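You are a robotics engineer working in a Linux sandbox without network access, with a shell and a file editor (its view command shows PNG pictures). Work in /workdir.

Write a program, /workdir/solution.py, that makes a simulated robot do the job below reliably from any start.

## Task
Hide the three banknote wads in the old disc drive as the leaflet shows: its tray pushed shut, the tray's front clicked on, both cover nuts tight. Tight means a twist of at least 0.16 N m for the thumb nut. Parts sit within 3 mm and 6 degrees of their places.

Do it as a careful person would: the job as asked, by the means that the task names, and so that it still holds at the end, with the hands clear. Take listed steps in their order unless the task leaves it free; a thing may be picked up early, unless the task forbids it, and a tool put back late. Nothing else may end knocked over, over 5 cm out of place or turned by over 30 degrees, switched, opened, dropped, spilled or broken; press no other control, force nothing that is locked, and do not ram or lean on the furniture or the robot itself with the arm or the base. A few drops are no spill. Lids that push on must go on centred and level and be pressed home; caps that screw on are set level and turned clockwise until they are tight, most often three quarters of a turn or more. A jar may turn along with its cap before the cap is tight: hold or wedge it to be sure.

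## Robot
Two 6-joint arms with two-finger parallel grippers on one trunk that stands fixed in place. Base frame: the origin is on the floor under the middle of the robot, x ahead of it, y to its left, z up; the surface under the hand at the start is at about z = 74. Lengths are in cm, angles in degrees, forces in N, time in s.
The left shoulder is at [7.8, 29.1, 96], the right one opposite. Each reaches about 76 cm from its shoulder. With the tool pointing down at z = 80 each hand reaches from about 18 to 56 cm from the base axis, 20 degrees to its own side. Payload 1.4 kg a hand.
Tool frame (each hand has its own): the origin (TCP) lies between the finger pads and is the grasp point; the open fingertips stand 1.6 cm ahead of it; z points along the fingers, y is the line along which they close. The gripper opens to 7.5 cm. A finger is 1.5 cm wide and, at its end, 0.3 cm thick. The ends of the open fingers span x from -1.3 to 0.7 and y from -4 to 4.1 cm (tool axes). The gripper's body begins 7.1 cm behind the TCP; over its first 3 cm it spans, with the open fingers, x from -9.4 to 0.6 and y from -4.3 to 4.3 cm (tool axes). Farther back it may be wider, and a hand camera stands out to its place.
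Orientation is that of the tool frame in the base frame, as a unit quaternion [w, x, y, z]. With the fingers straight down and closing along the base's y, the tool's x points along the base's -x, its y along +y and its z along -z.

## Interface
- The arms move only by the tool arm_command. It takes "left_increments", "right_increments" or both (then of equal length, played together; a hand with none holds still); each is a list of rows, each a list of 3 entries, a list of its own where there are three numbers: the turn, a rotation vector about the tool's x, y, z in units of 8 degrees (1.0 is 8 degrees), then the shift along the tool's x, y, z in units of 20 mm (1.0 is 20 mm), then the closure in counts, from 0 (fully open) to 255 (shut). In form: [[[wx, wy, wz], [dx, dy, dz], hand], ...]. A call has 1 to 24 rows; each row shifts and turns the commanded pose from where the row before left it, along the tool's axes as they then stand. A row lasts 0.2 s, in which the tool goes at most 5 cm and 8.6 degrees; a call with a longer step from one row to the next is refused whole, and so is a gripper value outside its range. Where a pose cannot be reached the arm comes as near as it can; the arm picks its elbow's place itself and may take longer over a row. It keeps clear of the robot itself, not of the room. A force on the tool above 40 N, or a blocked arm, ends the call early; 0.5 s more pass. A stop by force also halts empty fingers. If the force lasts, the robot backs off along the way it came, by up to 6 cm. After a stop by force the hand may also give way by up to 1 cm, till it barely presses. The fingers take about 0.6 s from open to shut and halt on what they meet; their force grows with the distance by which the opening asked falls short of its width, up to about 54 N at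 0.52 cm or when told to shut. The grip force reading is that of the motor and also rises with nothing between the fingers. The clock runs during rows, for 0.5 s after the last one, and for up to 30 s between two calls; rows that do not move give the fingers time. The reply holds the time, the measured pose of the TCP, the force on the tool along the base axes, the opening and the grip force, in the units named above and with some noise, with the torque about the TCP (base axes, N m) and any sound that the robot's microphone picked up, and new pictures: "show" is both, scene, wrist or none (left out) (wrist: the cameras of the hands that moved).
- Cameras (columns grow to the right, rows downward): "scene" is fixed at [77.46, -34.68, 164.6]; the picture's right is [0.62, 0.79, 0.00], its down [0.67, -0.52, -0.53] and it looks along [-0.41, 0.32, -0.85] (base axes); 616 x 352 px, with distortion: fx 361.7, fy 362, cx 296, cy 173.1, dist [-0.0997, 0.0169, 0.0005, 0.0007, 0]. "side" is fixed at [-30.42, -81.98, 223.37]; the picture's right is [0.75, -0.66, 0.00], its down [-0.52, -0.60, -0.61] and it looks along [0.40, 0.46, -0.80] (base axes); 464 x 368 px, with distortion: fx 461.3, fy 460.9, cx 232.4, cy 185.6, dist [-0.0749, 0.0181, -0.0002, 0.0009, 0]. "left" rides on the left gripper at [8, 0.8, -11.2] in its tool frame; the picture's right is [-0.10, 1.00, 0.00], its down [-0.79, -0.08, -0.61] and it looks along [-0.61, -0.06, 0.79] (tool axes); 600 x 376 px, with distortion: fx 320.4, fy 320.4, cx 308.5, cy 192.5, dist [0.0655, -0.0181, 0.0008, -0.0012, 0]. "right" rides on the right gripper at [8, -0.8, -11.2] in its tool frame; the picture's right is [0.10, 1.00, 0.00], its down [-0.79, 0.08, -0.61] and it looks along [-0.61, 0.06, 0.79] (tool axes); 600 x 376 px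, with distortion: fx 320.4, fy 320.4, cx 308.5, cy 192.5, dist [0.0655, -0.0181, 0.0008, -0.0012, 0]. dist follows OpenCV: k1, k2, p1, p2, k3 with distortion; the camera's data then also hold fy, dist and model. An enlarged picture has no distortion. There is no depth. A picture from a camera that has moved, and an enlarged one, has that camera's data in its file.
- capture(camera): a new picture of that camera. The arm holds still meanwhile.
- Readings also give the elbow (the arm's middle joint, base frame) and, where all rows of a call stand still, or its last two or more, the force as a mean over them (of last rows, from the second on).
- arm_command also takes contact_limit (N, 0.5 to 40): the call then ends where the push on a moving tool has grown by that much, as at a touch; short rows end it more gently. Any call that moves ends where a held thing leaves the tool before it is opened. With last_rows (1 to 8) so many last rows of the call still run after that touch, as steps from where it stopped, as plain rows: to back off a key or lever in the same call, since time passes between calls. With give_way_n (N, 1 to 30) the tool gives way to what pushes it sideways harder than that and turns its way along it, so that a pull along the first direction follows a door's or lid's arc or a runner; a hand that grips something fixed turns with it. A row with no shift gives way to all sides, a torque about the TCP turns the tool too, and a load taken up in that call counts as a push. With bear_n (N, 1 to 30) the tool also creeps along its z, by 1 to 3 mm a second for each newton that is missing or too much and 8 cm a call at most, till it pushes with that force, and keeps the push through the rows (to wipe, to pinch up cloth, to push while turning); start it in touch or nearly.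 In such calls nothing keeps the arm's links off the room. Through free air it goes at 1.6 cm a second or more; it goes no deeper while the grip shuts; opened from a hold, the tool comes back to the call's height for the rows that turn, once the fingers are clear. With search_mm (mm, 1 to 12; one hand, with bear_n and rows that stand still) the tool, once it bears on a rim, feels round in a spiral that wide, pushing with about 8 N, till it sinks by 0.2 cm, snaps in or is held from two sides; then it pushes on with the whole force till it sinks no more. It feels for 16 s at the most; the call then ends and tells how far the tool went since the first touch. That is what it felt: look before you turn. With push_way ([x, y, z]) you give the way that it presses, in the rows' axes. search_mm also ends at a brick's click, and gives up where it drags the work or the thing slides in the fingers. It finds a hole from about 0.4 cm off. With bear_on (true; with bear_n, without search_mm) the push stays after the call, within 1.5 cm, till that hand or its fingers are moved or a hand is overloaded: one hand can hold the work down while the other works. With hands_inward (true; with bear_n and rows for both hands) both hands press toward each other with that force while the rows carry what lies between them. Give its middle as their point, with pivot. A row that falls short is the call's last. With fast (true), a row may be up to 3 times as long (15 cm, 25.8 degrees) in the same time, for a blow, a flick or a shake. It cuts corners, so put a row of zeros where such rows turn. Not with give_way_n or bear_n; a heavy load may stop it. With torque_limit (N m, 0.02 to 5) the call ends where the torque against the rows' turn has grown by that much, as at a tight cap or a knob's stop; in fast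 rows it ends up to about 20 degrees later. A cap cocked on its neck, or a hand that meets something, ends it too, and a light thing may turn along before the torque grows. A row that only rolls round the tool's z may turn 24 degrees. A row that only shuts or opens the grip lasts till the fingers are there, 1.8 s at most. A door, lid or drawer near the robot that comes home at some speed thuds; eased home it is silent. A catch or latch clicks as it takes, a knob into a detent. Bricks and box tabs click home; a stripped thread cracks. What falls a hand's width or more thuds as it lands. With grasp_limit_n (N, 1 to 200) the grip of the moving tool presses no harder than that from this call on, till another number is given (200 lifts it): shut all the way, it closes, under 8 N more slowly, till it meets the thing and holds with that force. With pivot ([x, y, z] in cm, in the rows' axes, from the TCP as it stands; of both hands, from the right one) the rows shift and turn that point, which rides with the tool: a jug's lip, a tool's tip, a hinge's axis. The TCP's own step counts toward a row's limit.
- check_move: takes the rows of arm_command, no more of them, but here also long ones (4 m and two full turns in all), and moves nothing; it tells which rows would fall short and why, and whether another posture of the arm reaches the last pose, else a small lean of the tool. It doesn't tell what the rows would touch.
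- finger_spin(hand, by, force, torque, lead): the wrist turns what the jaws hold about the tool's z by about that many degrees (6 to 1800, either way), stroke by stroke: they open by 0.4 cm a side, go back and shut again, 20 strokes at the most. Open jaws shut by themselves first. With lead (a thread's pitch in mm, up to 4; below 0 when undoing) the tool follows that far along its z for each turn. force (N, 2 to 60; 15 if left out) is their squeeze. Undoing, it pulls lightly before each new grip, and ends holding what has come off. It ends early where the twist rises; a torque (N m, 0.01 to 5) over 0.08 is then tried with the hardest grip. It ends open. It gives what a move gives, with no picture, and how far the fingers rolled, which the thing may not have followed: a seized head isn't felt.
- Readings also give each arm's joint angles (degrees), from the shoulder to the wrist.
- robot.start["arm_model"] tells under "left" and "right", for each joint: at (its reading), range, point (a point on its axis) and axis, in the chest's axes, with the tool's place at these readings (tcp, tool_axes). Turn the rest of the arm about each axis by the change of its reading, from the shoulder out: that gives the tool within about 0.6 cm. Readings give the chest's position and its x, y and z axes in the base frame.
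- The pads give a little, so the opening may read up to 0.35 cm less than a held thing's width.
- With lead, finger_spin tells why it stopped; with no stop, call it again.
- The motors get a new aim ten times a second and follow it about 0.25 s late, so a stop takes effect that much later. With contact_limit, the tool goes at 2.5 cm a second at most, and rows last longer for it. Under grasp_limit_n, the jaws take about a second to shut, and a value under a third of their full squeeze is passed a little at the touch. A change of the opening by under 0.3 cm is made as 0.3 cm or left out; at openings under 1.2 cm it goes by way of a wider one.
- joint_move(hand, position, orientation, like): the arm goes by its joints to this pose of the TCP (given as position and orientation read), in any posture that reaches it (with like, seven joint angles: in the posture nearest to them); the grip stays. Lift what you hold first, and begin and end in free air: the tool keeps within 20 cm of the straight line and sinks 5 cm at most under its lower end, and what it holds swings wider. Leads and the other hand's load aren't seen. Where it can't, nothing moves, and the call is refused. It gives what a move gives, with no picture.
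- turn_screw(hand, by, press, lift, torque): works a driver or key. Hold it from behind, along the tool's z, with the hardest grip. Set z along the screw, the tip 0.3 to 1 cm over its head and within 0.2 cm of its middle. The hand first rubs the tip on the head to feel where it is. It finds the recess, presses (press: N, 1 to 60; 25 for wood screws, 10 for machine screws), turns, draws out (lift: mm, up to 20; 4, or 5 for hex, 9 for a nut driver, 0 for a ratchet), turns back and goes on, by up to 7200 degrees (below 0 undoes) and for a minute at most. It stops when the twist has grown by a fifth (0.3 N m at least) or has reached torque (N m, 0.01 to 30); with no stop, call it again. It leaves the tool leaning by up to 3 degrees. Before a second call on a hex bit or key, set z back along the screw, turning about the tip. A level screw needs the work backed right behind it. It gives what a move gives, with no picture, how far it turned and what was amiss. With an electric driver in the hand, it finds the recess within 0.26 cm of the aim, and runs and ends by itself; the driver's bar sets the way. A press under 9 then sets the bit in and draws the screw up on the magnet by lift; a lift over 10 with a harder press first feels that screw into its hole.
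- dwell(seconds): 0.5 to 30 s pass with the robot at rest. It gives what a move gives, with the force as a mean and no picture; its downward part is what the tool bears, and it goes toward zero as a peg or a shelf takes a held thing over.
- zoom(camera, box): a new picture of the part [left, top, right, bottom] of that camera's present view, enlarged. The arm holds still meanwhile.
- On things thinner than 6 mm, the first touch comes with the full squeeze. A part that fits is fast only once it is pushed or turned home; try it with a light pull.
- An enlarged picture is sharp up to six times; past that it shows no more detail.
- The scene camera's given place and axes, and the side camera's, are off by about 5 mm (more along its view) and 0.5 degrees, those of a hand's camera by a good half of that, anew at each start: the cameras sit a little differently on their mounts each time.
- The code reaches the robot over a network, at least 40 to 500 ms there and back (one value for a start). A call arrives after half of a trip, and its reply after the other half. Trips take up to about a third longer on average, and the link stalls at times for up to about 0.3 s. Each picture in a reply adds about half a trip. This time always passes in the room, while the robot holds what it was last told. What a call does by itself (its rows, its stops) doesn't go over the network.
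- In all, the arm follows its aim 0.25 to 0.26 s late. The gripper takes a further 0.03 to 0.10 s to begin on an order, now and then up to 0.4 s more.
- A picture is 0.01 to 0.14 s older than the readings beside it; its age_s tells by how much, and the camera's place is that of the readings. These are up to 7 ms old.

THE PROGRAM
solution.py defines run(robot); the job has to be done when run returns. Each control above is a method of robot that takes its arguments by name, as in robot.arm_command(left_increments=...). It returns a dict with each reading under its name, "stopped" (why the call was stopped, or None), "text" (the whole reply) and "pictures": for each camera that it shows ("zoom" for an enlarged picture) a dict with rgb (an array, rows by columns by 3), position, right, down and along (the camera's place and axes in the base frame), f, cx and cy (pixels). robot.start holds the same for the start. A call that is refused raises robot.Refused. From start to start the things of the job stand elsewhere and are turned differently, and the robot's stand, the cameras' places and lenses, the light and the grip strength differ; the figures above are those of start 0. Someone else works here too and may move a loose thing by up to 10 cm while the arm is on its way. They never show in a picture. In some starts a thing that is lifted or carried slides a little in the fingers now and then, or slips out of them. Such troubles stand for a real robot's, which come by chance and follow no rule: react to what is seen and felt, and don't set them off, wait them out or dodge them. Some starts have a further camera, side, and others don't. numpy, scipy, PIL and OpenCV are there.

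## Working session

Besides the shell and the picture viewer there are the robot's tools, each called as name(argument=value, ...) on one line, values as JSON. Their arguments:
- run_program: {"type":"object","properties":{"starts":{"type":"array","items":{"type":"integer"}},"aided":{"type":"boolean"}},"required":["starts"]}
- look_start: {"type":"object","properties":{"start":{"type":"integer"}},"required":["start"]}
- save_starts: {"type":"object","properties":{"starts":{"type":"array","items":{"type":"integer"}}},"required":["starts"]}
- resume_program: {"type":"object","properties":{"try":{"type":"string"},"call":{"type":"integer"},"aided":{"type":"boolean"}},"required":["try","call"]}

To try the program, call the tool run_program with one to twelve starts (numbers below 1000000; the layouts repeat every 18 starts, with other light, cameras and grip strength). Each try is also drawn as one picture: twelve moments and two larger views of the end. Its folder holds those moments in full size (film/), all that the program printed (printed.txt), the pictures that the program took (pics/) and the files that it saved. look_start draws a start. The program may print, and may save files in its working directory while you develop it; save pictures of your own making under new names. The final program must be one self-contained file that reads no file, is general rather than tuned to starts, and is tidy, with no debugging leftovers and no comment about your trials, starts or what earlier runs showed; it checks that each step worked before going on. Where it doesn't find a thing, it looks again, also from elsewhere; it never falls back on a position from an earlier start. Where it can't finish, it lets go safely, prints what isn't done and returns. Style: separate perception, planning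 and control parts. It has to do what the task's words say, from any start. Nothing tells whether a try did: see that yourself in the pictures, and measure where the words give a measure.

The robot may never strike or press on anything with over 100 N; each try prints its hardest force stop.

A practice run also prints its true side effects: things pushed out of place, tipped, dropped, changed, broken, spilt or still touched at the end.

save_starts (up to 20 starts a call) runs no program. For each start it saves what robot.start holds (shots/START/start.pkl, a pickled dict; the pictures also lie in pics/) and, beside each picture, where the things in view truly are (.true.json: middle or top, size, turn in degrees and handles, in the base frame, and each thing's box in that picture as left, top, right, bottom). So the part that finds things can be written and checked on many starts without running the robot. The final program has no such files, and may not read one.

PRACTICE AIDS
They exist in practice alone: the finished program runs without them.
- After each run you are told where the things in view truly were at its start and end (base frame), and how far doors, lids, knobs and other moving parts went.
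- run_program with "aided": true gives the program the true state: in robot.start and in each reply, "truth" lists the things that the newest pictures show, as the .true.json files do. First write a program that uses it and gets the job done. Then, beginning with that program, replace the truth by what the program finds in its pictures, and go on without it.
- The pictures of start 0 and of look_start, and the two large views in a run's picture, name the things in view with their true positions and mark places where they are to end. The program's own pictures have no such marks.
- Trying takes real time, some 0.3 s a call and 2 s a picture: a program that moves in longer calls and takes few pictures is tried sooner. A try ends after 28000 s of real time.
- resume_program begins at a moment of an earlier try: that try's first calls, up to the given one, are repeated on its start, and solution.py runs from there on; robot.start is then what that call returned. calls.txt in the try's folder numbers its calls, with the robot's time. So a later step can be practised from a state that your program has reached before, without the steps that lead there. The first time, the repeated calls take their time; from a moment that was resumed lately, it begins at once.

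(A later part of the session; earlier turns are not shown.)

View /workdir/v/a.png

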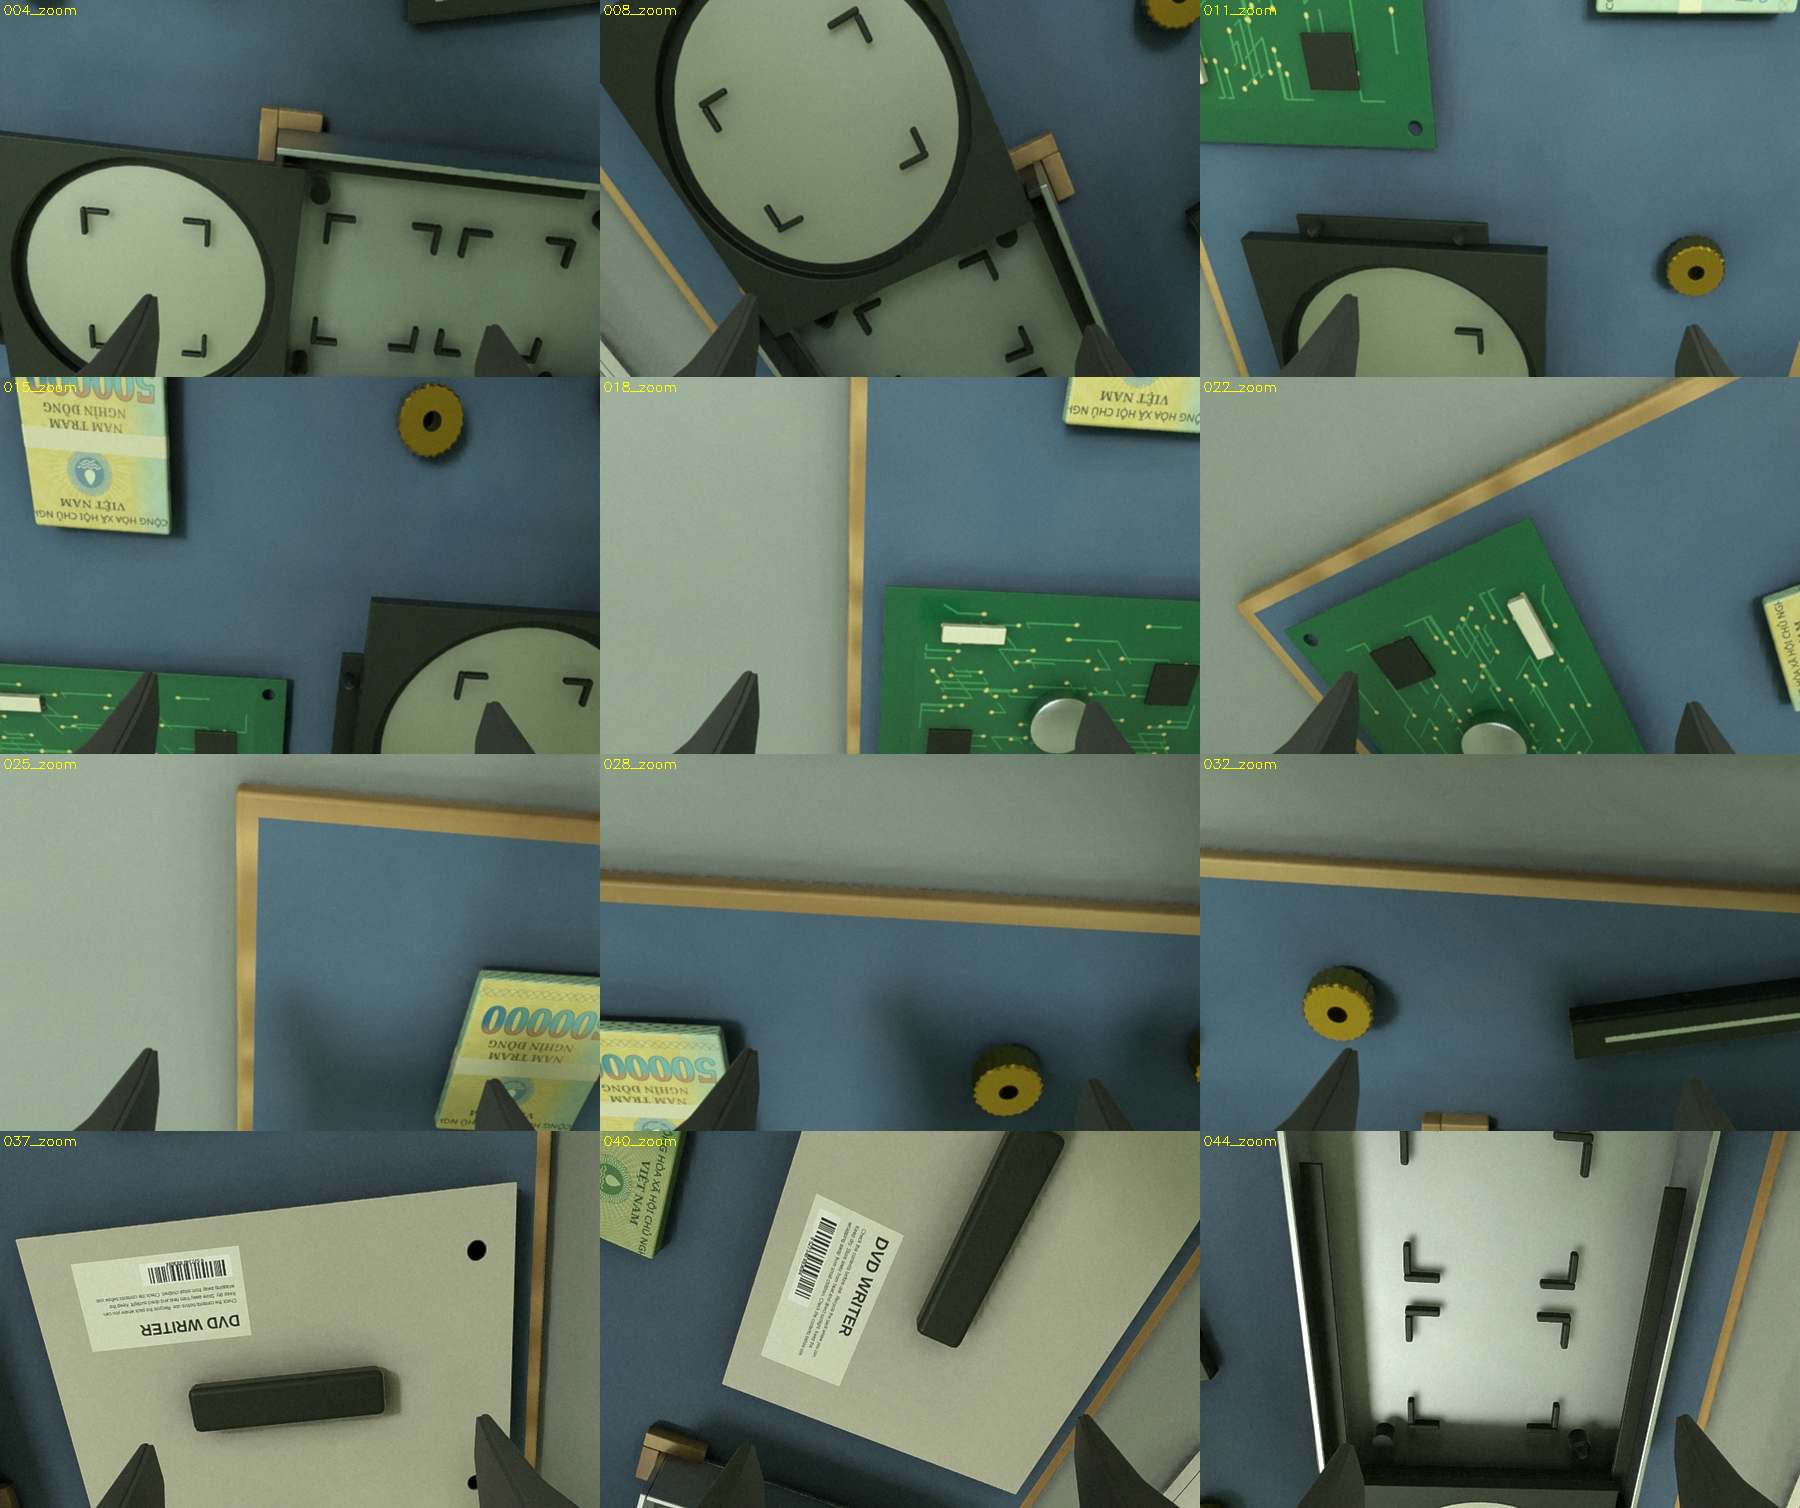

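```bash
cd /workdir; cat > lib0.py <<'E'
import numpy as np
from scipy.spatial.transform import Rotation as Rot
np.set_printoptions(suppress=True,precision=2,linewidth=200)
def q2R(q): return Rot.from_quat([q[1],q[2],q[3],q[0]]).as_matrix()
def rv(v): return Rot.from_rotvec(np.radians(v)).as_matrix()
def logR(R): return np.degrees(Rot.from_matrix(R).as_rotvec())
DOWN=np.diag([-1.,1,-1])
class Kin:
    def __init__(s,start,h):
        m=start['arm_model'][h];k=[0,1,3,4,5,6];c=np.array(start['chest position'])
        s.at=np.array(m['at'])[k];s.rng=np.array(m['range'])[k];s.pt=np.array(m['point'])[k]+c
        s.ax=np.array(m['axis'])[k];s.ax/=np.linalg.norm(s.ax,axis=1)[:,None]
        s.tcp=np.array(m['tcp'])+c;s.R0=Rot.from_matrix(np.array(m['tool_axes']).T).as_matrix()
    def fk(s,q):
        R=np.eye(3);t=np.zeros(3);A=[];P=[]
        Rs=Rot.from_rotvec(s.ax*np.radians(q-s.at)[:,None]).as_matrix()
        for i in range(6):
            A.append(R@s.ax[i]);P.append(R@s.pt[i]+t)
            t=R@(s.pt[i]-Rs[i]@s.pt[i])+t;R=R@Rs[i]
        return R@s.tcp+t,R@s.R0,np.array(A),np.array(P)
    def ik(s,p,R,q=None):
        q=s.at.copy() if q is None else q.copy()
        for it in range(60):
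            p0,R0,A,P=s.fk(q)
            e=np.r_[p-p0,np.radians(logR(R@R0.T))*20]
            if np.linalg.norm(e)<0.01:break
            J=np.vstack([np.cross(A,p0-P).T,A.T*20])
            d=np.degrees(np.linalg.solve(J.T@J+np.eye(6)*1.0,J.T@e))
            q=q+d*min(1,20/abs(d).max());q[2]=max(q[2],15)
        return q,np.linalg.norm(e)
    def margin(s,q): return np.minimum(q-s.rng[:,0],s.rng[:,1]-q)
def rows_between(p0,R0,p1,R1,grip,step=2.5,ang=6):
    dv=Rot.from_matrix(R0.T@R1).as_rotvec()
    n=int(max(1,np.ceil(np.linalg.norm(p1-p0)/step),np.ceil(np.degrees(np.linalg.norm(dv))/ang)))
    rows=[];R=R0
    for i in range(n):
        d=R.T@(p1-p0)/n
        rows.append([list(np.degrees(dv)/n/8),list(d/2),grip])
        R=R@Rot.from_rotvec(dv/n).as_matrix()
    return rows
class Arm:
    def __init__(s,robot,h):
        s.r=robot;s.h=h;s.last=robot.start;s.g=0;s.k=Kin(robot.start,h)
    @property
    def p(s): return np.array(s.last[s.h+'_position'])
    @property
    def R(s): return q2R(s.last[s.h+'_orientation'])
    @property
    def q(s): return np.array(s.last[s.h+'_joint angles'])[[0,1,3,4,5,6]]
    def rows(s,rows,**kw):
        for i in range(0,len(rows),24):
            s.last=s.r.arm_command(**{s.h+'_increments':rows[i:i+24]},**kw)
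        return s.last
    def go(s,p,R=None,g=None,quiet=False,**kw):
        p=np.array(p,float);R=s.R if R is None else R
        if g is not None:s.g=g
        s.rows(rows_between(s.p,s.R,p,R,s.g),**kw)
        if not quiet: print(s.h,'cmd',p,'err',(s.p-p),logR(s.R@R.T),s.last['stopped'],s.last[s.h+'_contact_force'],s.q,[l for l in s.last['text'].split('\n') if 'reach' in l])
        return s.last
E
python3 - <<'E'
from lib0 import *
import pickle
st=pickle.load(open('shots/0/start.pkl','rb'))
k=Kin(st,'right')
print(k.fk(np.array([41.0, 31.6, 46.8, 87.2, 101.1, 39.2]))[:2], 'expected 37.54 -3.26 104.98', q2R([0.158, -0.004, 0.987, 0.007]))
for z in (77,81,86):
  for r in (44,48,50,52,53,56,60):
    print(z,r,end=': ')
    for t in (0,10,20,30):
        q,e=k.ik(np.array([6+r,-30,z]),rv([0,-t,0])@DOWN)
        print(t,q[1:4].round(0),round(e,1),end=' | ')
    print()
E
cat lib0.py > solution.py; cat >> solution.py <<'E'
def run(robot):
    L=Arm(robot,'left');R=Arm(robot,'right')
    R.go([45,-30,82],DOWN)
    for x in (50,54,56,57,58,59,60):
        r=robot.check_move(right_increments=rows_between(R.p,R.R,np.array([x,-30,81.]),DOWN,0,100,100))
        print(x,r['text'].replace('\n',' | '))
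    print(r.keys())
    R.go([45,-30,82],DOWN)
    for i in range(3):
        R.rows([[[0,0,0],[0,0,0],0]]);print('still',R.p,R.last['right_contact_force'],R.last['time_s'])
    for ax in range(3):
        p0=R.p
        for sg in (1,1,1,1,1,-1,-1,-1,-1,-1,-1,-1,1,1):
            d=[0,0,0];d[ax]=0.05*sg
            R.rows([[[0,0,0],d,0]]);print(ax,sg,R.p-p0,logR(R.R@DOWN.T),R.last['right_contact_force'])
    for x in (52,55,57,58,59):
        R.go([x,-30,82],DOWN)
    print(R.last['text'])
E
```

```text
(array([ 37.53,  -3.24, 104.95]), array([[-0.95, -0.01,  0.31],
       [-0.  ,  1.  ,  0.01],
       [-0.31,  0.01, -0.95]])) expected 37.54 -3.26 104.98 [[-0.95 -0.01  0.31]
 [-0.01  1.    0.02]
 [-0.31  0.01 -0.95]]
77 44: 0 [59. 64. 56.] 0.0 | 10 [49. 83. 38.] 0.0 | 20 [41. 98. 20.] 0.0 | 30 [ 36. 111.   3.] 0.0 | 
77 48: 0 [73. 36. 70.] 0.0 | 10 [58. 65. 46.] 0.0 | 20 [49. 84. 27.] 0.0 | 30 [43. 99.  8.] 0.0 | 
77 50: 0 [87. 15. 83.] 4.0 | 10 [64. 54. 52.] 0.0 | 20 [53. 76. 31.] 0.0 | 30 [46. 92. 12.] 0.0 | 
77 52: 0 [92. 15. 89.] 11.7 | 10 [72. 38. 60.] 0.0 | 20 [58. 67. 35.] 0.0 | 30 [50. 85. 15.] 0.0 | 
77 53: 0 [94. 15. 93.] 16.0 | 10 [79. 24. 67.] 0.0 | 20 [60. 62. 38.] 0.0 | 30 [52. 81. 17.] 0.0 | 
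77 56: 0 [101.  15. 469.] 28.1 | 10 [90. 15. 78.] 10.7 | 20 [71. 41. 48.] 0.0 | 30 [59. 68. 23.] 0.0 | 
77 60: 0 [146.  15. 544.] 62.3 | 10 [105.  15. 118.] 37.9 | 20 [90. 15. 66.] 9.8 | 30 [71. 43. 36.] 0.0 | 
81 44: 0 [56. 61. 63.] 0.0 | 10 [45. 80. 45.] 0.0 | 20 [37. 96. 28.] 0.0 | 30 [ 30. 109.  10.] 0.0 | 
81 48: 0 [73. 29. 79.] 0.0 | 10 [55. 62. 53.] 0.0 | 20 [45. 81. 34.] 0.0 | 30 [38. 97. 15.] 0.0 | 
81 50: 0 [84. 15. 89.] 6.1 | 10 [61. 50. 59.] 0.0 | 20 [49. 73. 37.] 0.0 | 30 [41. 90. 18.] 0.0 | 
81 52: 0 [89. 15. 97.] 14.5 | 10 [71. 31. 68.] 0.0 | 20 [54. 64. 42.] 0.0 | 30 [46. 83. 22.] 0.0 | 
81 53: 0 [128.  75. 188.] 58.9 | 10 [80. 15. 77.] 1.6 | 20 [57. 58. 44.] 0.0 | 30 [48. 79. 23.] 0.0 | 
81 56: 0 [112.  15. 501.] 40.7 | 10 [87. 15. 84.] 12.7 | 20 [69. 35. 55.] 0.0 | 30 [55. 65. 30.] 0.0 | 
81 60: 0 [143.  35. 554.] 67.9 | 10 [ 94.  15. 452.] 22.9 | 20 [87. 15. 71.] 11.5 | 30 [69. 39. 43.] 0.0 | 
86 44: 0 [53. 54. 72.] 0.0 | 10 [42. 75. 54.] 0.0 | 20 [32. 91. 37.] 0.0 | 30 [ 25. 105.  20.] 0.0 | 
86 48: 0 [76. 15. 93.] 2.8 | 10 [53. 55. 63.] 0.0 | 20 [41. 76. 43.] 0.0 | 30 [33. 92. 25.] 0.0 | 
86 50: 0 [ 82.  15. 100.] 11.0 | 10 [60. 40. 69.] 0.0 | 20 [46. 67. 47.] 0.0 | 30 [37. 85. 28.] 0.0 | 
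86 52: 0 [ 88.  15. 469.] 19.1 | 10 [75. 15. 83.] 2.3 | 20 [52. 57. 51.] 0.0 | 30 [41. 78. 31.] 0.0 | 
86 53: 0 [ 97.  15. 487.] 29.5 | 10 [78. 15. 85.] 6.0 | 20 [55. 51. 54.] 0.0 | 30 [44. 74. 32.] 0.0 | 
86 56: 0 [142.  15. 551.] 59.3 | 10 [85. 15. 96.] 18.1 | 20 [74. 15. 72.] 1.0 | 30 [52. 59. 39.] 0.0 | 
86 60: 0 [123.  75. 550.] 61.8 | 10 [102.  15. 490.] 39.4 | 20 [84. 15. 80.] 15.2 | 30 [71. 23. 56.] 0.0 | 
```

run_program(starts=[0])

```text
start 0: the program ran to its end; ended at 43 s after 59 calls; force stops 0; side effects: none; picture: runs/006_start0/film.png
truly, at the start (base frame, cm): green banknote wad middle [30.6, 33.5, 75.3], turned -90.0 degrees; green banknote wad middle [30.6, 24.5, 75.3], turned -90.0 degrees; dummy circuit card middle [47.3, -30.5, 76.1], turned -90.0 degrees; slim banknote wad middle [32.3, -30.0, 75.8], turned -90.0 degrees; drive cover middle [45.3, 28.1, 76.1], turned -90.0 degrees; tray front middle [28.8, 4.8, 75.4], turned 13.0 degrees; thumb nut middle [29.3, -10.5, 75.5], turned -90.0 degrees; thumb nut middle [30.8, -17.9, 75.5], turned 38.0 degrees; old drive tray middle [43.3, -12.8, 78.0], slid to 12.5 (shut 0.0, open 12.5); blue parts board middle [39.8, 0.0, 74.8], turned -90.0 degrees; old disc drive middle [43.3, 3.0, 77.3], turned -90.0 degrees; disc drive leaflet middle [70.6, 3.1, 87.3], turned -91.0 degrees
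truly, at the end (base frame, cm): green banknote wad middle [30.6, 33.5, 75.3], turned -90.0 degrees; green banknote wad middle [30.6, 24.5, 75.3], turned -90.0 degrees; dummy circuit card middle [47.3, -30.5, 76.1], turned -90.0 degrees; slim banknote wad middle [32.3, -30.0, 75.8], turned -90.0 degrees; drive cover middle [45.3, 28.1, 76.1], turned -90.0 degrees; tray front middle [28.8, 4.8, 75.4], turned 13.0 degrees; thumb nut middle [29.3, -10.5, 75.5], turned -90.0 degrees; thumb nut middle [30.8, -17.9, 75.5], turned 38.0 degrees; old drive tray middle [43.3, -12.8, 78.0], slid to 12.5 (shut 0.0, open 12.5); old disc drive middle [43.3, 3.0, 77.3], turned -90.0 degrees; blue parts board middle [39.8, 0.0, 74.8], turned -90.0 degrees; disc drive leaflet middle [70.6, 3.1, 87.3], turned -91.0 degrees; jewellery box middle [53.3, -70.7, 76.0], turned -90.0 degrees
truly, parts that move: old drive tray slides from 0 (shut) to 125 (open) mm: 125 at the start, 125 to 125 on the way, 125 at the end
-0.7, 0.1]
2 -1 [ 0.05 -0.03 -0.15] [ 0.   -0.57 -0.23] [-1.4, -0.5, 0.4]
2 -1 [-0.05 -0.04 -0.14] [ 0.   -0.34 -0.23] [-2.8, 0.3, -0.4]
2 -1 [-0.15 -0.04 -0.11] [ 0.   -0.11 -0.23] [-2.0, 0.9, 0.5]
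2 1 [-0.12 -0.06 -0.12] [ 0.   -0.23 -0.23] [-0.5, -0.3, -0.8]
2 1 [-0.12 -0.06 -0.13] [ 0.   -0.23 -0.23] [-0.8, -0.3, 0.5]
right cmd [ 52. -30.  82.] err [ 0.09 -0.03  0.21] [ 0.   -0.46  0.23] None [-6.7, -0.3, -0.3] [ 0.  61.5 47.6 70.5 90.  -0.2] []
right cmd [ 55. -30.  82.] err [-0.69 -0.07  0.11] [ 0.   -0.46  0.11] None [-4.7, 0.3, 0.1] [-0.1 75.  21.3 83.3 90.  -0.2] ['right hand out of reach, approached as far as the arm can: row 2 (row 2: joint 4 at its end (1 is at the shoulder); short by 0.8 cm and 0.0 degrees)']
right cmd [ 57. -30.  82.] err [-2.66 -0.06  0.13] [ 0.   -0.57  0.11] None [-1.9, 0.3, 0.0] [-0.1 74.9 21.2 83.2 90.  -0.2] ['right hand out of reach, approached as far as the arm can: row 1 (row 1: joint 4 at its end (1 is at the shoulder); short by 1.3 cm and 0.0 degrees)']
right cmd [ 58. -30.  82.] err [-3.66 -0.06  0.13] [ 0.   -0.57  0.11] None [-3.2, -0.5, -0.6] [-0.1 74.9 21.2 83.2 90.  -0.2] ["right hand out of reach, approached as far as the arm can: row 1 (row 1: the arm can't take that pose from this posture; short by 1.8 cm and 0.0 degrees)"]
right cmd [ 59. -30.  82.] err [-4.64 -0.06  0.13] [ 0.   -0.57  0.11] None [-1.6, -0.3, 1.1] [-0.1 74.9 21.2 83.2 90.  -0.2] ["right hand out of reach, approached as far as the arm can: row 1 (row 1: the arm can't take that pose from this posture; short by 2.4 cm and 0.0 degrees)"]
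time_s: 42.9
left_position: [29.87, 14.85, 97.15]
left_orientation: [0.0, 0.001, 1.0, -0.005]
left_contact_force: [0.4, 0.1, -0.1]
left_wrist_torque: [0.0, 0.01, 0.02]
left_opening: 7.49
left_grip_force: 0.1
left_joint angles: [28.0, 10.3, 0.0, 95.3, 74.1, 89.5, 27.9]
left_elbow: [11.9, 26.8, 122.0]
right_position: [54.36, -30.06, 82.13]
right_orientation: [0.005, -0.001, 1.0, 0.0]
right_contact_force: [-1.6, -0.3, 1.1]
right_wrist_torque: [0.02, 0.0, -0.01]
right_opening: 7.49
right_grip_force: 0.0
right_joint angles: [-0.1, 74.9, 0.0, 21.2, 83.2, 90.0, -0.2]
right_elbow: [33.5, -30.0, 102.9]
right hand out of reach, approached as far as the arm can: row 1 (row 1: the arm can't take that pose from this posture; short by 2.4 cm and 0.0 degrees)
right joints allow a turn about the tool's z of: [120.0, -120.0]
chest position: [0.01, -0.01, 96.01]
chest axes: [[1.0, 0.0, 0.0], [0.0, 1.0, 0.0], [0.0, 0.0, 1.0]]
```

```bash
cd /workdir; head -55 runs/006_start0/printed.txt | cut -c1-260; python3 - <<'E'
from lib0 import *
import pickle
st=pickle.load(open('shots/0/start.pkl','rb'))
k=Kin(st,'right');print(k.pt,k.tcp)
E
```

```text
right cmd [ 45. -30.  82.] err [-0.36  0.32  0.24] [ 0.11  0.11 -0.11] None [-3.8, 0.1, -0.2] [ 0.4 41.9 83.7 54.5 89.9  0.5] []
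50 every row is in reach
54 every row is in reach
56 right hand would fall short: row 1 (row 1: joint 4 at its end (1 is at the shoulder); short by 1.8 cm and 0.0 degrees; no clear posture reaches the last pose from here; it does with the tool turned by [11.0, -11.0, 0.0] degrees about the base axes)
57 right hand would fall short: row 1 (row 1: joint 4 at its end (1 is at the shoulder); short by 2.8 cm and 0.0 degrees; no clear posture reaches the last pose from here; it does with the tool turned by [11.0, -11.0, 0.0] degrees about the base axes)
58 right hand would fall short: row 1 (row 1: the arm can't take that pose from this posture; short by 3.8 cm and 0.0 degrees; no clear posture reaches the last pose from here; it does with the tool turned by [11.0, -11.0, 0.0] degrees about the base axes)
59 right hand would fall short: row 1 (row 1: the arm can't take that pose from this posture; short by 4.8 cm and 0.0 degrees; no clear posture reaches the last pose from here; it does with the tool turned by [0.0, -15.0, 0.0] degrees about the base axes)
60 right hand would fall short: row 1 (row 1: the arm can't take that pose from this posture; short by 5.8 cm and 0.0 degrees; no clear posture reaches the last pose from here; it does with the tool turned by [21.0, -21.0, 0.0] degrees about the base axes)
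dict_keys(['stopped', 'text', 'right hand would fall short', 'pictures'])
right cmd [ 45. -30.  82.] err [ 0.13 -0.05  0.05] [ 0.11 -0.23 -0.23] None [-3.8, 0.2, 0.0] [-0.1 42.9 82.4 54.5 89.9  0.1] []
still [ 45.15 -30.04  82.05] [-1.8, -0.1, 0.2] 4.8
still [ 45.16 -30.05  82.05] [-2.1, 0.6, 0.3] 5.5
still [ 45.16 -30.05  82.05] [-1.8, 0.2, 0.0] 6.3
0 1 [ 0.   -0.05  0.  ] [ 0.   -0.34 -0.23] [-1.6, 0.5, 0.3]
0 1 [ 0.02 -0.07 -0.01] [ 0.   -0.34 -0.23] [-1.0, 0.3, 0.4]
0 1 [ 0.03 -0.07 -0.01] [ 0.   -0.46 -0.23] [0.0, 0.7, -0.2]
0 1 [-0.04 -0.06 -0.05] [ 0.   -0.34 -0.23] [0.7, 0.1, -0.4]
0 1 [-0.2  -0.04 -0.17] [ 0.    0.   -0.23] [1.8, 0.0, 0.3]
0 -1 [-0.21 -0.05 -0.18] [ 0.    0.   -0.23] [0.9, 0.6, 0.1]
0 -1 [-0.23 -0.11 -0.2 ] [ 0.    0.   -0.23] [-0.4, 1.2, 0.2]
0 -1 [-0.23 -0.11 -0.2 ] [ 0.    0.   -0.23] [-0.3, 1.3, 0.0]
0 -1 [-0.12 -0.1  -0.1 ] [ 0.   -0.11 -0.23] [-1.4, 0.3, 1.1]
0 -1 [ 0.09 -0.1   0.04] [ 0.   -0.46 -0.23] [-2.0, 0.2, 0.4]
0 -1 [ 0.15 -0.11 -0.02] [ 0.   -0.46 -0.23] [-2.0, 0.2, 0.5]
0 -1 [ 0.31 -0.1   0.04] [ 0.   -0.46 -0.23] [-3.2, 0.7, 0.2]
0 1 [ 0.32 -0.1   0.04] [ 0.   -0.46 -0.23] [-2.6, 0.0, 0.8]
0 1 [ 0.33 -0.11  0.04] [ 0.   -0.46 -0.23] [-1.2, 0.3, -0.1]
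1 1 [0.   0.05 0.  ] [ 0.   -0.46 -0.11] [-1.2, 0.6, 0.2]
1 1 [0.   0.07 0.02] [ 0.   -0.46 -0.11] [-0.4, 0.2, 0.3]
1 1 [0.   0.12 0.02] [ 0.   -0.46  0.  ] [-1.3, -0.1, 0.5]
1 1 [-0.01  0.19  0.02] [ 0.   -0.46  0.  ] [0.7, -0.6, 0.3]
1 1 [-0.02  0.24  0.01] [ 0.   -0.46  0.  ] [-0.1, -0.2, 0.4]
1 -1 [-0.02  0.15  0.  ] [ 0.   -0.46 -0.11] [0.4, -0.3, 0.2]
1 -1 [-0.01  0.15  0.01] [ 0.   -0.46 -0.11] [0.3, 0.1, 0.3]
1 -1 [-0.02  0.11  0.01] [ 0.   -0.46 -0.11] [-0.2, 0.5, 0.7]
1 -1 [-0.02  0.03 -0.01] [ 0.   -0.46 -0.23] [-1.0, -0.1, 0.2]
1 -1 [-0.03 -0.01 -0.01] [ 0.   -0.46 -0.23] [-1.3, 0.9, 0.8]
1 -1 [-0.03  0.   -0.01] [ 0.   -0.46 -0.23] [0.5, 0.9, 0.8]
1 -1 [-0.04 -0.01  0.  ] [ 0.   -0.46 -0.23] [-0.2, -0.1, 0.0]
1 1 [-0.03  0.02 -0.02] [ 0.   -0.46 -0.23] [-1.8, -0.1, 0.3]
1 1 [-0.03  0.02 -0.01] [ 0.   -0.46 -0.23] [0.0, 0.6, 1.4]
2 1 [-0.01 -0.02 -0.01] [ 0.   -0.46 -0.23] [-0.7, 0.4, -0.5]
2 1 [ 0.01 -0.03 -0.09] [ 0.   -0.46 -0.23] [0.6, 1.1, 1.2]
2 1 [ 0.01 -0.01 -0.09] [ 0.   -0.46 -0.23] [-0.1, -0.1, 0.6]
2 1 [ 0.07 -0.01 -0.12] [ 0.   -0.69 -0.23] [-0.3, 0.9, -0.3]
2 1 [ 0.13 -0.03 -0.17] [ 0.   -0.8  -0.23] [0.3, 0.8, 0.9]
2 -1 [ 0.12 -0.02 -0.15] [ 0.   -0.8  -0.23] [0.8, 0.2, 1.4]
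2 -1 [ 0.1  -0.03 -0.16] [ 0.   -0.8  -0.23] [-0.6, 0.1, 0.5]
2 -1 [ 0.1  -0.04 -0.16] [ 0.   -0.8  -0.23] [-0.2, -0.4, 0.9]
2 -1 [ 0.08 -0.03 -0.17] [ 0.   -0.69 -0.23] [-1.7, -0.7, 0.1]
2 -1 [ 0.05 -0.03 -0.15] [ 0.   -0.57 -0.23] [-1.4, -0.5, 0.4]
2 -1 [-0.05 -0.04 -0.14] [ 0.   -0.34 -0.23] [-2.8, 0.3, -0.4]
2 -1 [-0.15 -0.04 -0.11] [ 0.   -0.11 -0.23] [-2.0, 0.9, 0.5]
2 1 [-0.12 -0.06 -0.12] [ 0.   -0.23 -0.23] [-0.5, -0.3, -0.8]
2 1 [-0.12 -0.06 -0.13] [ 0.   -0.23 -0.23] [-0.8, -0.3, 0.5]
[[  6.01 -30.01  91.92]
 [  7.7  -28.94  96.01]
 [ 14.47 -24.67 121.17]
 [ 35.79 -11.2  121.16]
 [ 39.16  -9.08 113.78]
 [ 35.81 -11.15 110.23]] [ 31.39 -11.03  97.14]
```

```bash
cd /workdir
cat lib0.py > solution.py; cat >> solution.py <<'E'
import pickle
CAM={'left':np.array([8,.8,-11.2]),'right':np.array([8,-.8,-11.2])}
def run(robot):
    L=Arm(robot,'left');R=Arm(robot,'right')
    out=[]
    def view(A,tag,tgt,yaw,pitch,dist,zoom=2):
        Rt=rv([0,0,yaw])@rv([0,-pitch,0])@DOWN
        ray=Rt@np.array([-np.sin(np.radians(22)),0,np.cos(np.radians(22))])
        tgt=np.array(tgt,float)
        p=tgt-ray*dist-Rt@CAM[A.h]
        q,e=A.k.ik(p,Rt,A.q)
        if e>0.05 or A.k.margin(q).min()<4 or q[2]<24 or p[2]<80:
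            print('skip',tag,p,q,e);return
        up=np.array([0,0,max(0,85-min(A.p[2],p[2]))])
        if up[2]>0:
            A.go(np.r_[A.p[:2],max(A.p[2],85)],quiet=True);A.go(np.r_[p[:2],max(p[2],85)],Rt,quiet=True)
        A.go(p,Rt,quiet=True);A.go(p,Rt,quiet=True)
        print(tag,A.p-p,A.last['stopped'])
        r=robot.capture(camera=A.h);c=r['pictures'][A.h]
        out.append((tag,A.h,c,A.last))
        w,h=600/zoom,376/zoom;y0=max(0,100-h/2)
        z=robot.zoom(camera=A.h,box=[310-w/2,y0,310+w/2,y0+h])
        out.append((tag+'z',A.h,z['pictures']['zoom'],A.last))
    D=np.array([38.3,-7,74.8]) if robot.start['left_position'][0]<26 else np.array([43.3,-7,74.8])
    L.go([25,35,96],DOWN)
    view(R,'drive',D+[0,0,1],0,0,24)
    view(R,'driveb',D+[0,0,1],0,-8,21)
    view(R,'drive45',D+[0,3,1],45,0,22)
    view(R,'drive90',D+[0,4,1],90,0,22)
    view(R,'drive90t',D+[0,5,2],90,20,22)
    view(R,'drive130',D+[0,0,1],130,0,23)
    view(R,'drive-70',D+[0,-4,1],-70,0,22)
    view(R,'tray',D+[0,-16,3],0,0,21)
    view(R,'tray90',D+[0,-20,3],90,0,19)
    view(R,'tray90t',D+[0,-23,3],75,30,19,3)
    view(R,'tray0t',D+[0,-23,3],10,30,19,3)
    view(R,'card',D+[4,-33.5,1],0,0,24)
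    view(R,'card60',D+[4,-33.5,1],60,0,24)
    view(R,'card-60',D+[4,-33.5,1],-60,15,24)
    view(R,'cardlow',D+[4,-33.5,1],0,45,24)
    view(R,'slim',D+[-11,-33,1],0,0,20,3)
    view(R,'slim70',D+[-11,-33,1],70,10,20,3)
    view(R,'nuts',D+[-14,-16.5,1],0,0,20,3)
    view(R,'nuts70',D+[-14,-16.5,1],70,20,20,3)
    view(R,'front',D+[-15,0,1],0,0,20)
    view(R,'front60',D+[-15,0,1],60,15,20)
    view(R,'front130',D+[-15,0,1],140,0,20)
    view(R,'front-50',D+[-15,0,1],-50,0,20)
    R.go([30,-35,94],DOWN)
    view(L,'cover',D+[2,25,1],0,0,26)
    view(L,'cover-60',D+[2,25,1],-60,10,26)
    view(L,'cover80',D+[2,22,1],70,0,24)
    view(L,'wads',D+[-12.7,26,1],0,0,20)
    view(L,'wads-60',D+[-12.7,26,1],-60,20,20)
    view(L,'Ldrive-80',D+[0,0,1],-80,0,23)
    view(L,'Ldrive-80t',D+[0,-4,2],-80,25,22)
    view(L,'Ldrive-30t',D+[0,3,2],-30,25,22)
    view(L,'Lfront-120',D+[-15,0,1],-150,0,20)
    L.go([32,12,90],rv([0,0,-20])@DOWN)
    for c in ('scene','side'):
        p=robot.capture(camera=c)['pictures'][c]
        v=L.p+[0,0,4]-p['position'];u=np.array([v@p['right'],v@p['down']])/(v@p['along'])*p['f']+[p['cx'],p['cy']]
        z=robot.zoom(camera=c,box=[u[0]-60,u[1]-45,u[0]+60,u[1]+45])
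        out.append((c+'z',c,z['pictures']['zoom'],L.last))
    pickle.dump(out,open('views.pkl','wb'))
E
```

```text
(no output)
```

run_program(starts=[1,12])

```text
start 1: the program ran to its end; ended at 185 s after 163 calls; force stops 0; side effects: none; picture: runs/007_start1/film.png
truly, at the start (base frame, cm): green banknote wad middle [25.6, 23.5, 75.3], turned -90.0 degrees; green banknote wad middle [25.6, 14.5, 75.3], turned -90.0 degrees; dummy circuit card middle [42.3, -40.5, 76.1], turned -90.0 degrees; slim banknote wad middle [27.3, -40.0, 75.8], turned -90.0 degrees; drive cover middle [40.3, 18.1, 76.1], turned -90.0 degrees; tray front middle [22.2, -7.7, 75.4], turned 70.0 degrees; thumb nut middle [24.3, -20.5, 75.5], turned -90.0 degrees; thumb nut middle [24.3, -26.5, 75.5], turned -90.0 degrees; old drive tray middle [38.3, -22.8, 78.0], slid to 12.5 (shut 0.0, open 12.5); blue parts board middle [34.8, -10.0, 74.8], turned -90.0 degrees; old disc drive middle [38.3, -7.0, 77.3], turned -90.0 degrees; disc drive leaflet middle [65.4, 1.6, 87.3], turned -90.0 degrees
truly, at the end (base frame, cm): green banknote wad middle [25.6, 23.5, 75.3], turned -90.0 degrees; green banknote wad middle [25.6, 14.5, 75.3], turned -90.0 degrees; dummy circuit card middle [42.3, -40.5, 76.1], turned -90.0 degrees; slim banknote wad middle [27.3, -40.0, 75.8], turned -90.0 degrees; drive cover middle [40.3, 18.1, 76.1], turned -90.0 degrees; tray front middle [22.2, -7.7, 75.4], turned 70.0 degrees; thumb nut middle [24.3, -20.5, 75.5], turned -90.0 degrees; thumb nut middle [24.3, -26.5, 75.5], turned -90.0 degrees; old drive tray middle [38.3, -22.8, 78.0], slid to 12.5 (shut 0.0, open 12.5); old disc drive middle [38.3, -7.0, 77.3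], turned -90.0 degrees; blue parts board middle [34.8, -10.0, 74.8], turned -90.0 degrees; disc drive leaflet middle [65.4, 1.6, 87.3], turned -90.0 degrees
truly, parts that move: old drive tray slides from 0 (shut) to 125 (open) mm: 125 at the start, 125 to 125 on the way, 125 at the end
left cmd [25. 35. 96.] err [0.07 0.03 0.22] [ 0.34 -0.46  0.34] None [-0.1, -0.8, 1.1] [-11.9  -7.4 115.4  71.4  90.3 -11.6] []
drive [ 0.09  0.15 -0.03] None
driveb [-0.07  0.01 -0.13] None
drive45 [ 0.03  0.02 -0.04] None
drive90 [-0.08 -0.06 -0.08] None
drive90t [ 0.   -0.08 -0.08] None
drive130 [-0.    0.01  0.16] None
skip drive-70 [ 38.97 -10.5   85.  ] [  24.05   28.6    98.9    52.49   90.   -265.95] 0.0014087858984435195
tray [-0.11 -0.13 -0.  ] None
tray90 [0.02 0.03 0.12] None
tray90t [-0.18  0.05 -0.16] None
tray0t [ 0.05  0.05 -0.03] None
card [ 0.11 -0.01 -0.  ] None
card60 [-0.04 -0.06  0.03] None
card-60 [0.09 0.03 0.06] None
cardlow [ 0.07  0.03 -0.02] None
slim [-0.03  0.02 -0.11] None
slim70 [-0.19  0.04 -0.1 ] None
nuts [-0.06 -0.03 -0.11] None
nuts70 [-0.01 -0.01 -0.15] None
front [-0.06  0.07 -0.04] None
front60 [-0.06 -0.03 -0.1 ] None
front130 [0.14 0.17 1.03] None
skip front-50 [24.24 -6.87 83.14] [  43.19   13.63  125.19   41.18   90.   -266.81] 0.0002704165267414008
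right cmd [ 30. -35.  94.] err [ 0.02  0.15 -0.24] [-0.92 -0.46  1.03] None [0.9, 0.1, 0.5] [ -9.1   3.8 110.3  65.3  90.8 -10.2] []
cover [ 0.14 -0.11  0.01] None
cover-60 [ 0.02  0.03 -0.06] None
cover80 [-0.14  0.   -0.  ] None
wads [-0.03  0.05  0.04] None
wads-60 [-0.05  0.02 -0.11] None
skip Ldrive-80 [37.41 -6.53 85.93] [ 51.8   74.64  15.    91.89  90.01 -28.23] 1.1326596300171206
Ldrive-80t [-0.01  0.02  0.04] None
Ldrive-30t [-0.01 -0.19 -0.02] None
Lfront-120 [-0.05 -0.34  0.95] None
left cmd [32. 12. 90.] err [ 0.2  -0.12 -0.54] [ 1.   -0.29 -1.43] None [2.1, -1.5, -0.4] [33.5 22.3 97.4 60.6 90.9 12.1] []

start 12: the program ran to its end; ended at 162 s after 159 calls; force stops 0; side effects: none; picture: runs/007_start12/film.png
truly, at the start (base frame, cm): green banknote wad middle [28.7, 23.5, 75.3], turned 134.0 degrees; green banknote wad middle [30.6, 14.5, 75.3], turned -90.0 degrees; dummy circuit card middle [47.3, -40.5, 76.1], turned -90.0 degrees; slim banknote wad middle [32.3, -40.0, 75.8], turned -90.0 degrees; drive cover middle [45.3, 18.1, 76.1], turned -90.0 degrees; tray front middle [29.2, -7.0, 75.6], turned 180.0 degrees; thumb nut middle [29.3, -20.5, 75.5], turned -90.0 degrees; thumb nut middle [29.3, -26.5, 75.5], turned -90.0 degrees; old drive tray middle [43.3, -22.8, 78.0], slid to 12.5 (shut 0.0, open 12.5); blue parts board middle [39.8, -10.0, 74.8], turned -90.0 degrees; old disc drive middle [43.3, -7.0, 77.3], turned -90.0 degrees; disc drive leaflet middle [70.6, -10.9, 87.3], turned -86.0 degrees
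truly, at the end (base frame, cm): green banknote wad middle [28.7, 23.5, 75.3], turned 134.0 degrees; green banknote wad middle [30.6, 14.5, 75.3], turned -90.0 degrees; dummy circuit card middle [47.3, -40.5, 76.1], turned -90.0 degrees; slim banknote wad middle [32.3, -40.0, 75.8], turned -90.0 degrees; drive cover middle [45.3, 18.1, 76.1], turned -90.0 degrees; tray front middle [29.2, -7.0, 75.6], turned 180.0 degrees; thumb nut middle [29.3, -20.5, 75.5], turned -90.0 degrees; thumb nut middle [29.3, -26.5, 75.5], turned -90.0 degrees; old drive tray middle [43.3, -22.8, 78.0], slid to 12.5 (shut 0.0, open 12.5); old disc drive middle [43.3, -7.0, 77.3], turned -90.0 degrees; blue parts board middle [39.8, -10.0, 74.8], turned -90.0 degrees; disc drive leaflet middle [70.6, -10.9, 87.3], turned -86.0 degrees
truly, parts that move: old drive tray slides from 0 (shut) to 125 (open) mm: 125 at the start, 125 to 125 on the way, 125 at the end
left cmd [25. 35. 96.] err [-0.15 -0.01  0.14] [0.57 0.23 0.  ] None [0.8, -0.3, 1.0] [-11.7  -7.2 115.6  71.7  90.6 -11.7] []
drive [0.02 0.11 0.02] None
skip driveb [44.58 -6.2  83.97] [27.73 70.79 27.33 88.96 86.29 27.51] 0.002833429726737821
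drive45 [ 0.13  0.04 -0.13] None
drive90 [-0.03  0.   -0.03] None
drive90t [-0.1  -0.05 -0.09] None
drive130 [-0.05 -0.08  0.18] None
skip drive-70 [ 43.97 -10.5   85.  ] [  21.25   38.25   83.32   58.43   90.   -268.74] 0.0016115681735996363
tray [-0.07 -0.21  0.02] None
tray90 [ 0.05 -0.05  0.3 ] None
tray90t [0.06 0.   0.18] None
tray0t [-0.06  0.03 -0.15] None
card [-0.04 -0.14 -0.04] None
card60 [-0.02 -0.03 -0.04] None
card-60 [-0.    0.02  0.12] None
cardlow [-0.05 -0.01 -0.08] None
slim [ 0.    0.01 -0.07] None
slim70 [-0.09  0.11 -0.16] None
nuts [-0.28  0.01 -0.21] None
nuts70 [-0.08 -0.04 -0.04] None
front [-0.04 -0.02  0.01] None
front60 [-0.1  -0.06 -0.16] None
front130 [ 0.   -0.   -0.01] None
skip front-50 [29.24 -6.87 83.14] [  37.14   20.87  115.26   43.87   90.   -272.86] 0.00019215626703558418
right cmd [ 30. -35.  94.] err [-0.12 -0.07 -0.15] [-1.03 -0.23  0.69] None [-2.8, 0.7, -1.8] [ -9.5   3.7 110.2  65.7  90.9 -10.2] []
cover [ 0.1   0.1  -0.07] None
cover-60 [ 0.   -0.01 -0.03] None
cover80 [-0.09 -0.01  0.01] None
wads [ 0.02 -0.06  0.14] None
wads-60 [ 0.01 -0.04 -0.05] None
skip Ldrive-80 [42.41 -6.53 85.93] [ 47.81  84.58  15.   103.77  90.17 -32.77] 15.022729795381647
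Ldrive-80t [-0.05  0.05 -0.08] None
Ldrive-30t [-0.13  0.01 -0.05] None
Lfront-120 [-0.03 -0.04  0.01] None
left cmd [32. 12. 90.] err [ 0.   -0.26 -0.88] [ 0.72  0.11 -0.87] None [2.7, -1.3, -0.7] [33.6 22.5 98.  60.  90.6 12.7] []
```

```bash
cd /workdir; cat > vw.py <<'E'
import pickle,cv2,numpy as np
def load(run): return {t:(h,c,l) for t,h,c,l in pickle.load(open(f'runs/{run}/views.pkl','rb'))}
def sheet(ims,cols,out='v/a.png',names=None):
    w=max(i.shape[1] for i in ims);h=max(i.shape[0] for i in ims)
    rows=(len(ims)+cols-1)//cols
    M=np.zeros((rows*h,cols*w,3),np.uint8)
    for k,i in enumerate(ims):
        y,x=k//cols*h,k%cols*w
        M[y:y+i.shape[0],x:x+i.shape[1]]=i
        if names: cv2.putText(M,str(names[k]),(x+3,y+14),0,0.45,(255,255,0),1)
    cv2.imwrite(out,M[...,::-1])
def bright(im,g=0.6): return (255*(im/255.)**g).astype(np.uint8)
E
python3 - <<'E'
from vw import *
V=load('007_start12')
n=['drivez','drive90tz','Ldrive-80tz','tray90z','tray90tz','tray0tz','frontz','front60z','front130z','cardz','cardlowz','scenez']
sheet([bright(V[t][1]['rgb']) for t in n],3,names=n)
E
```

```text
(no output)
```

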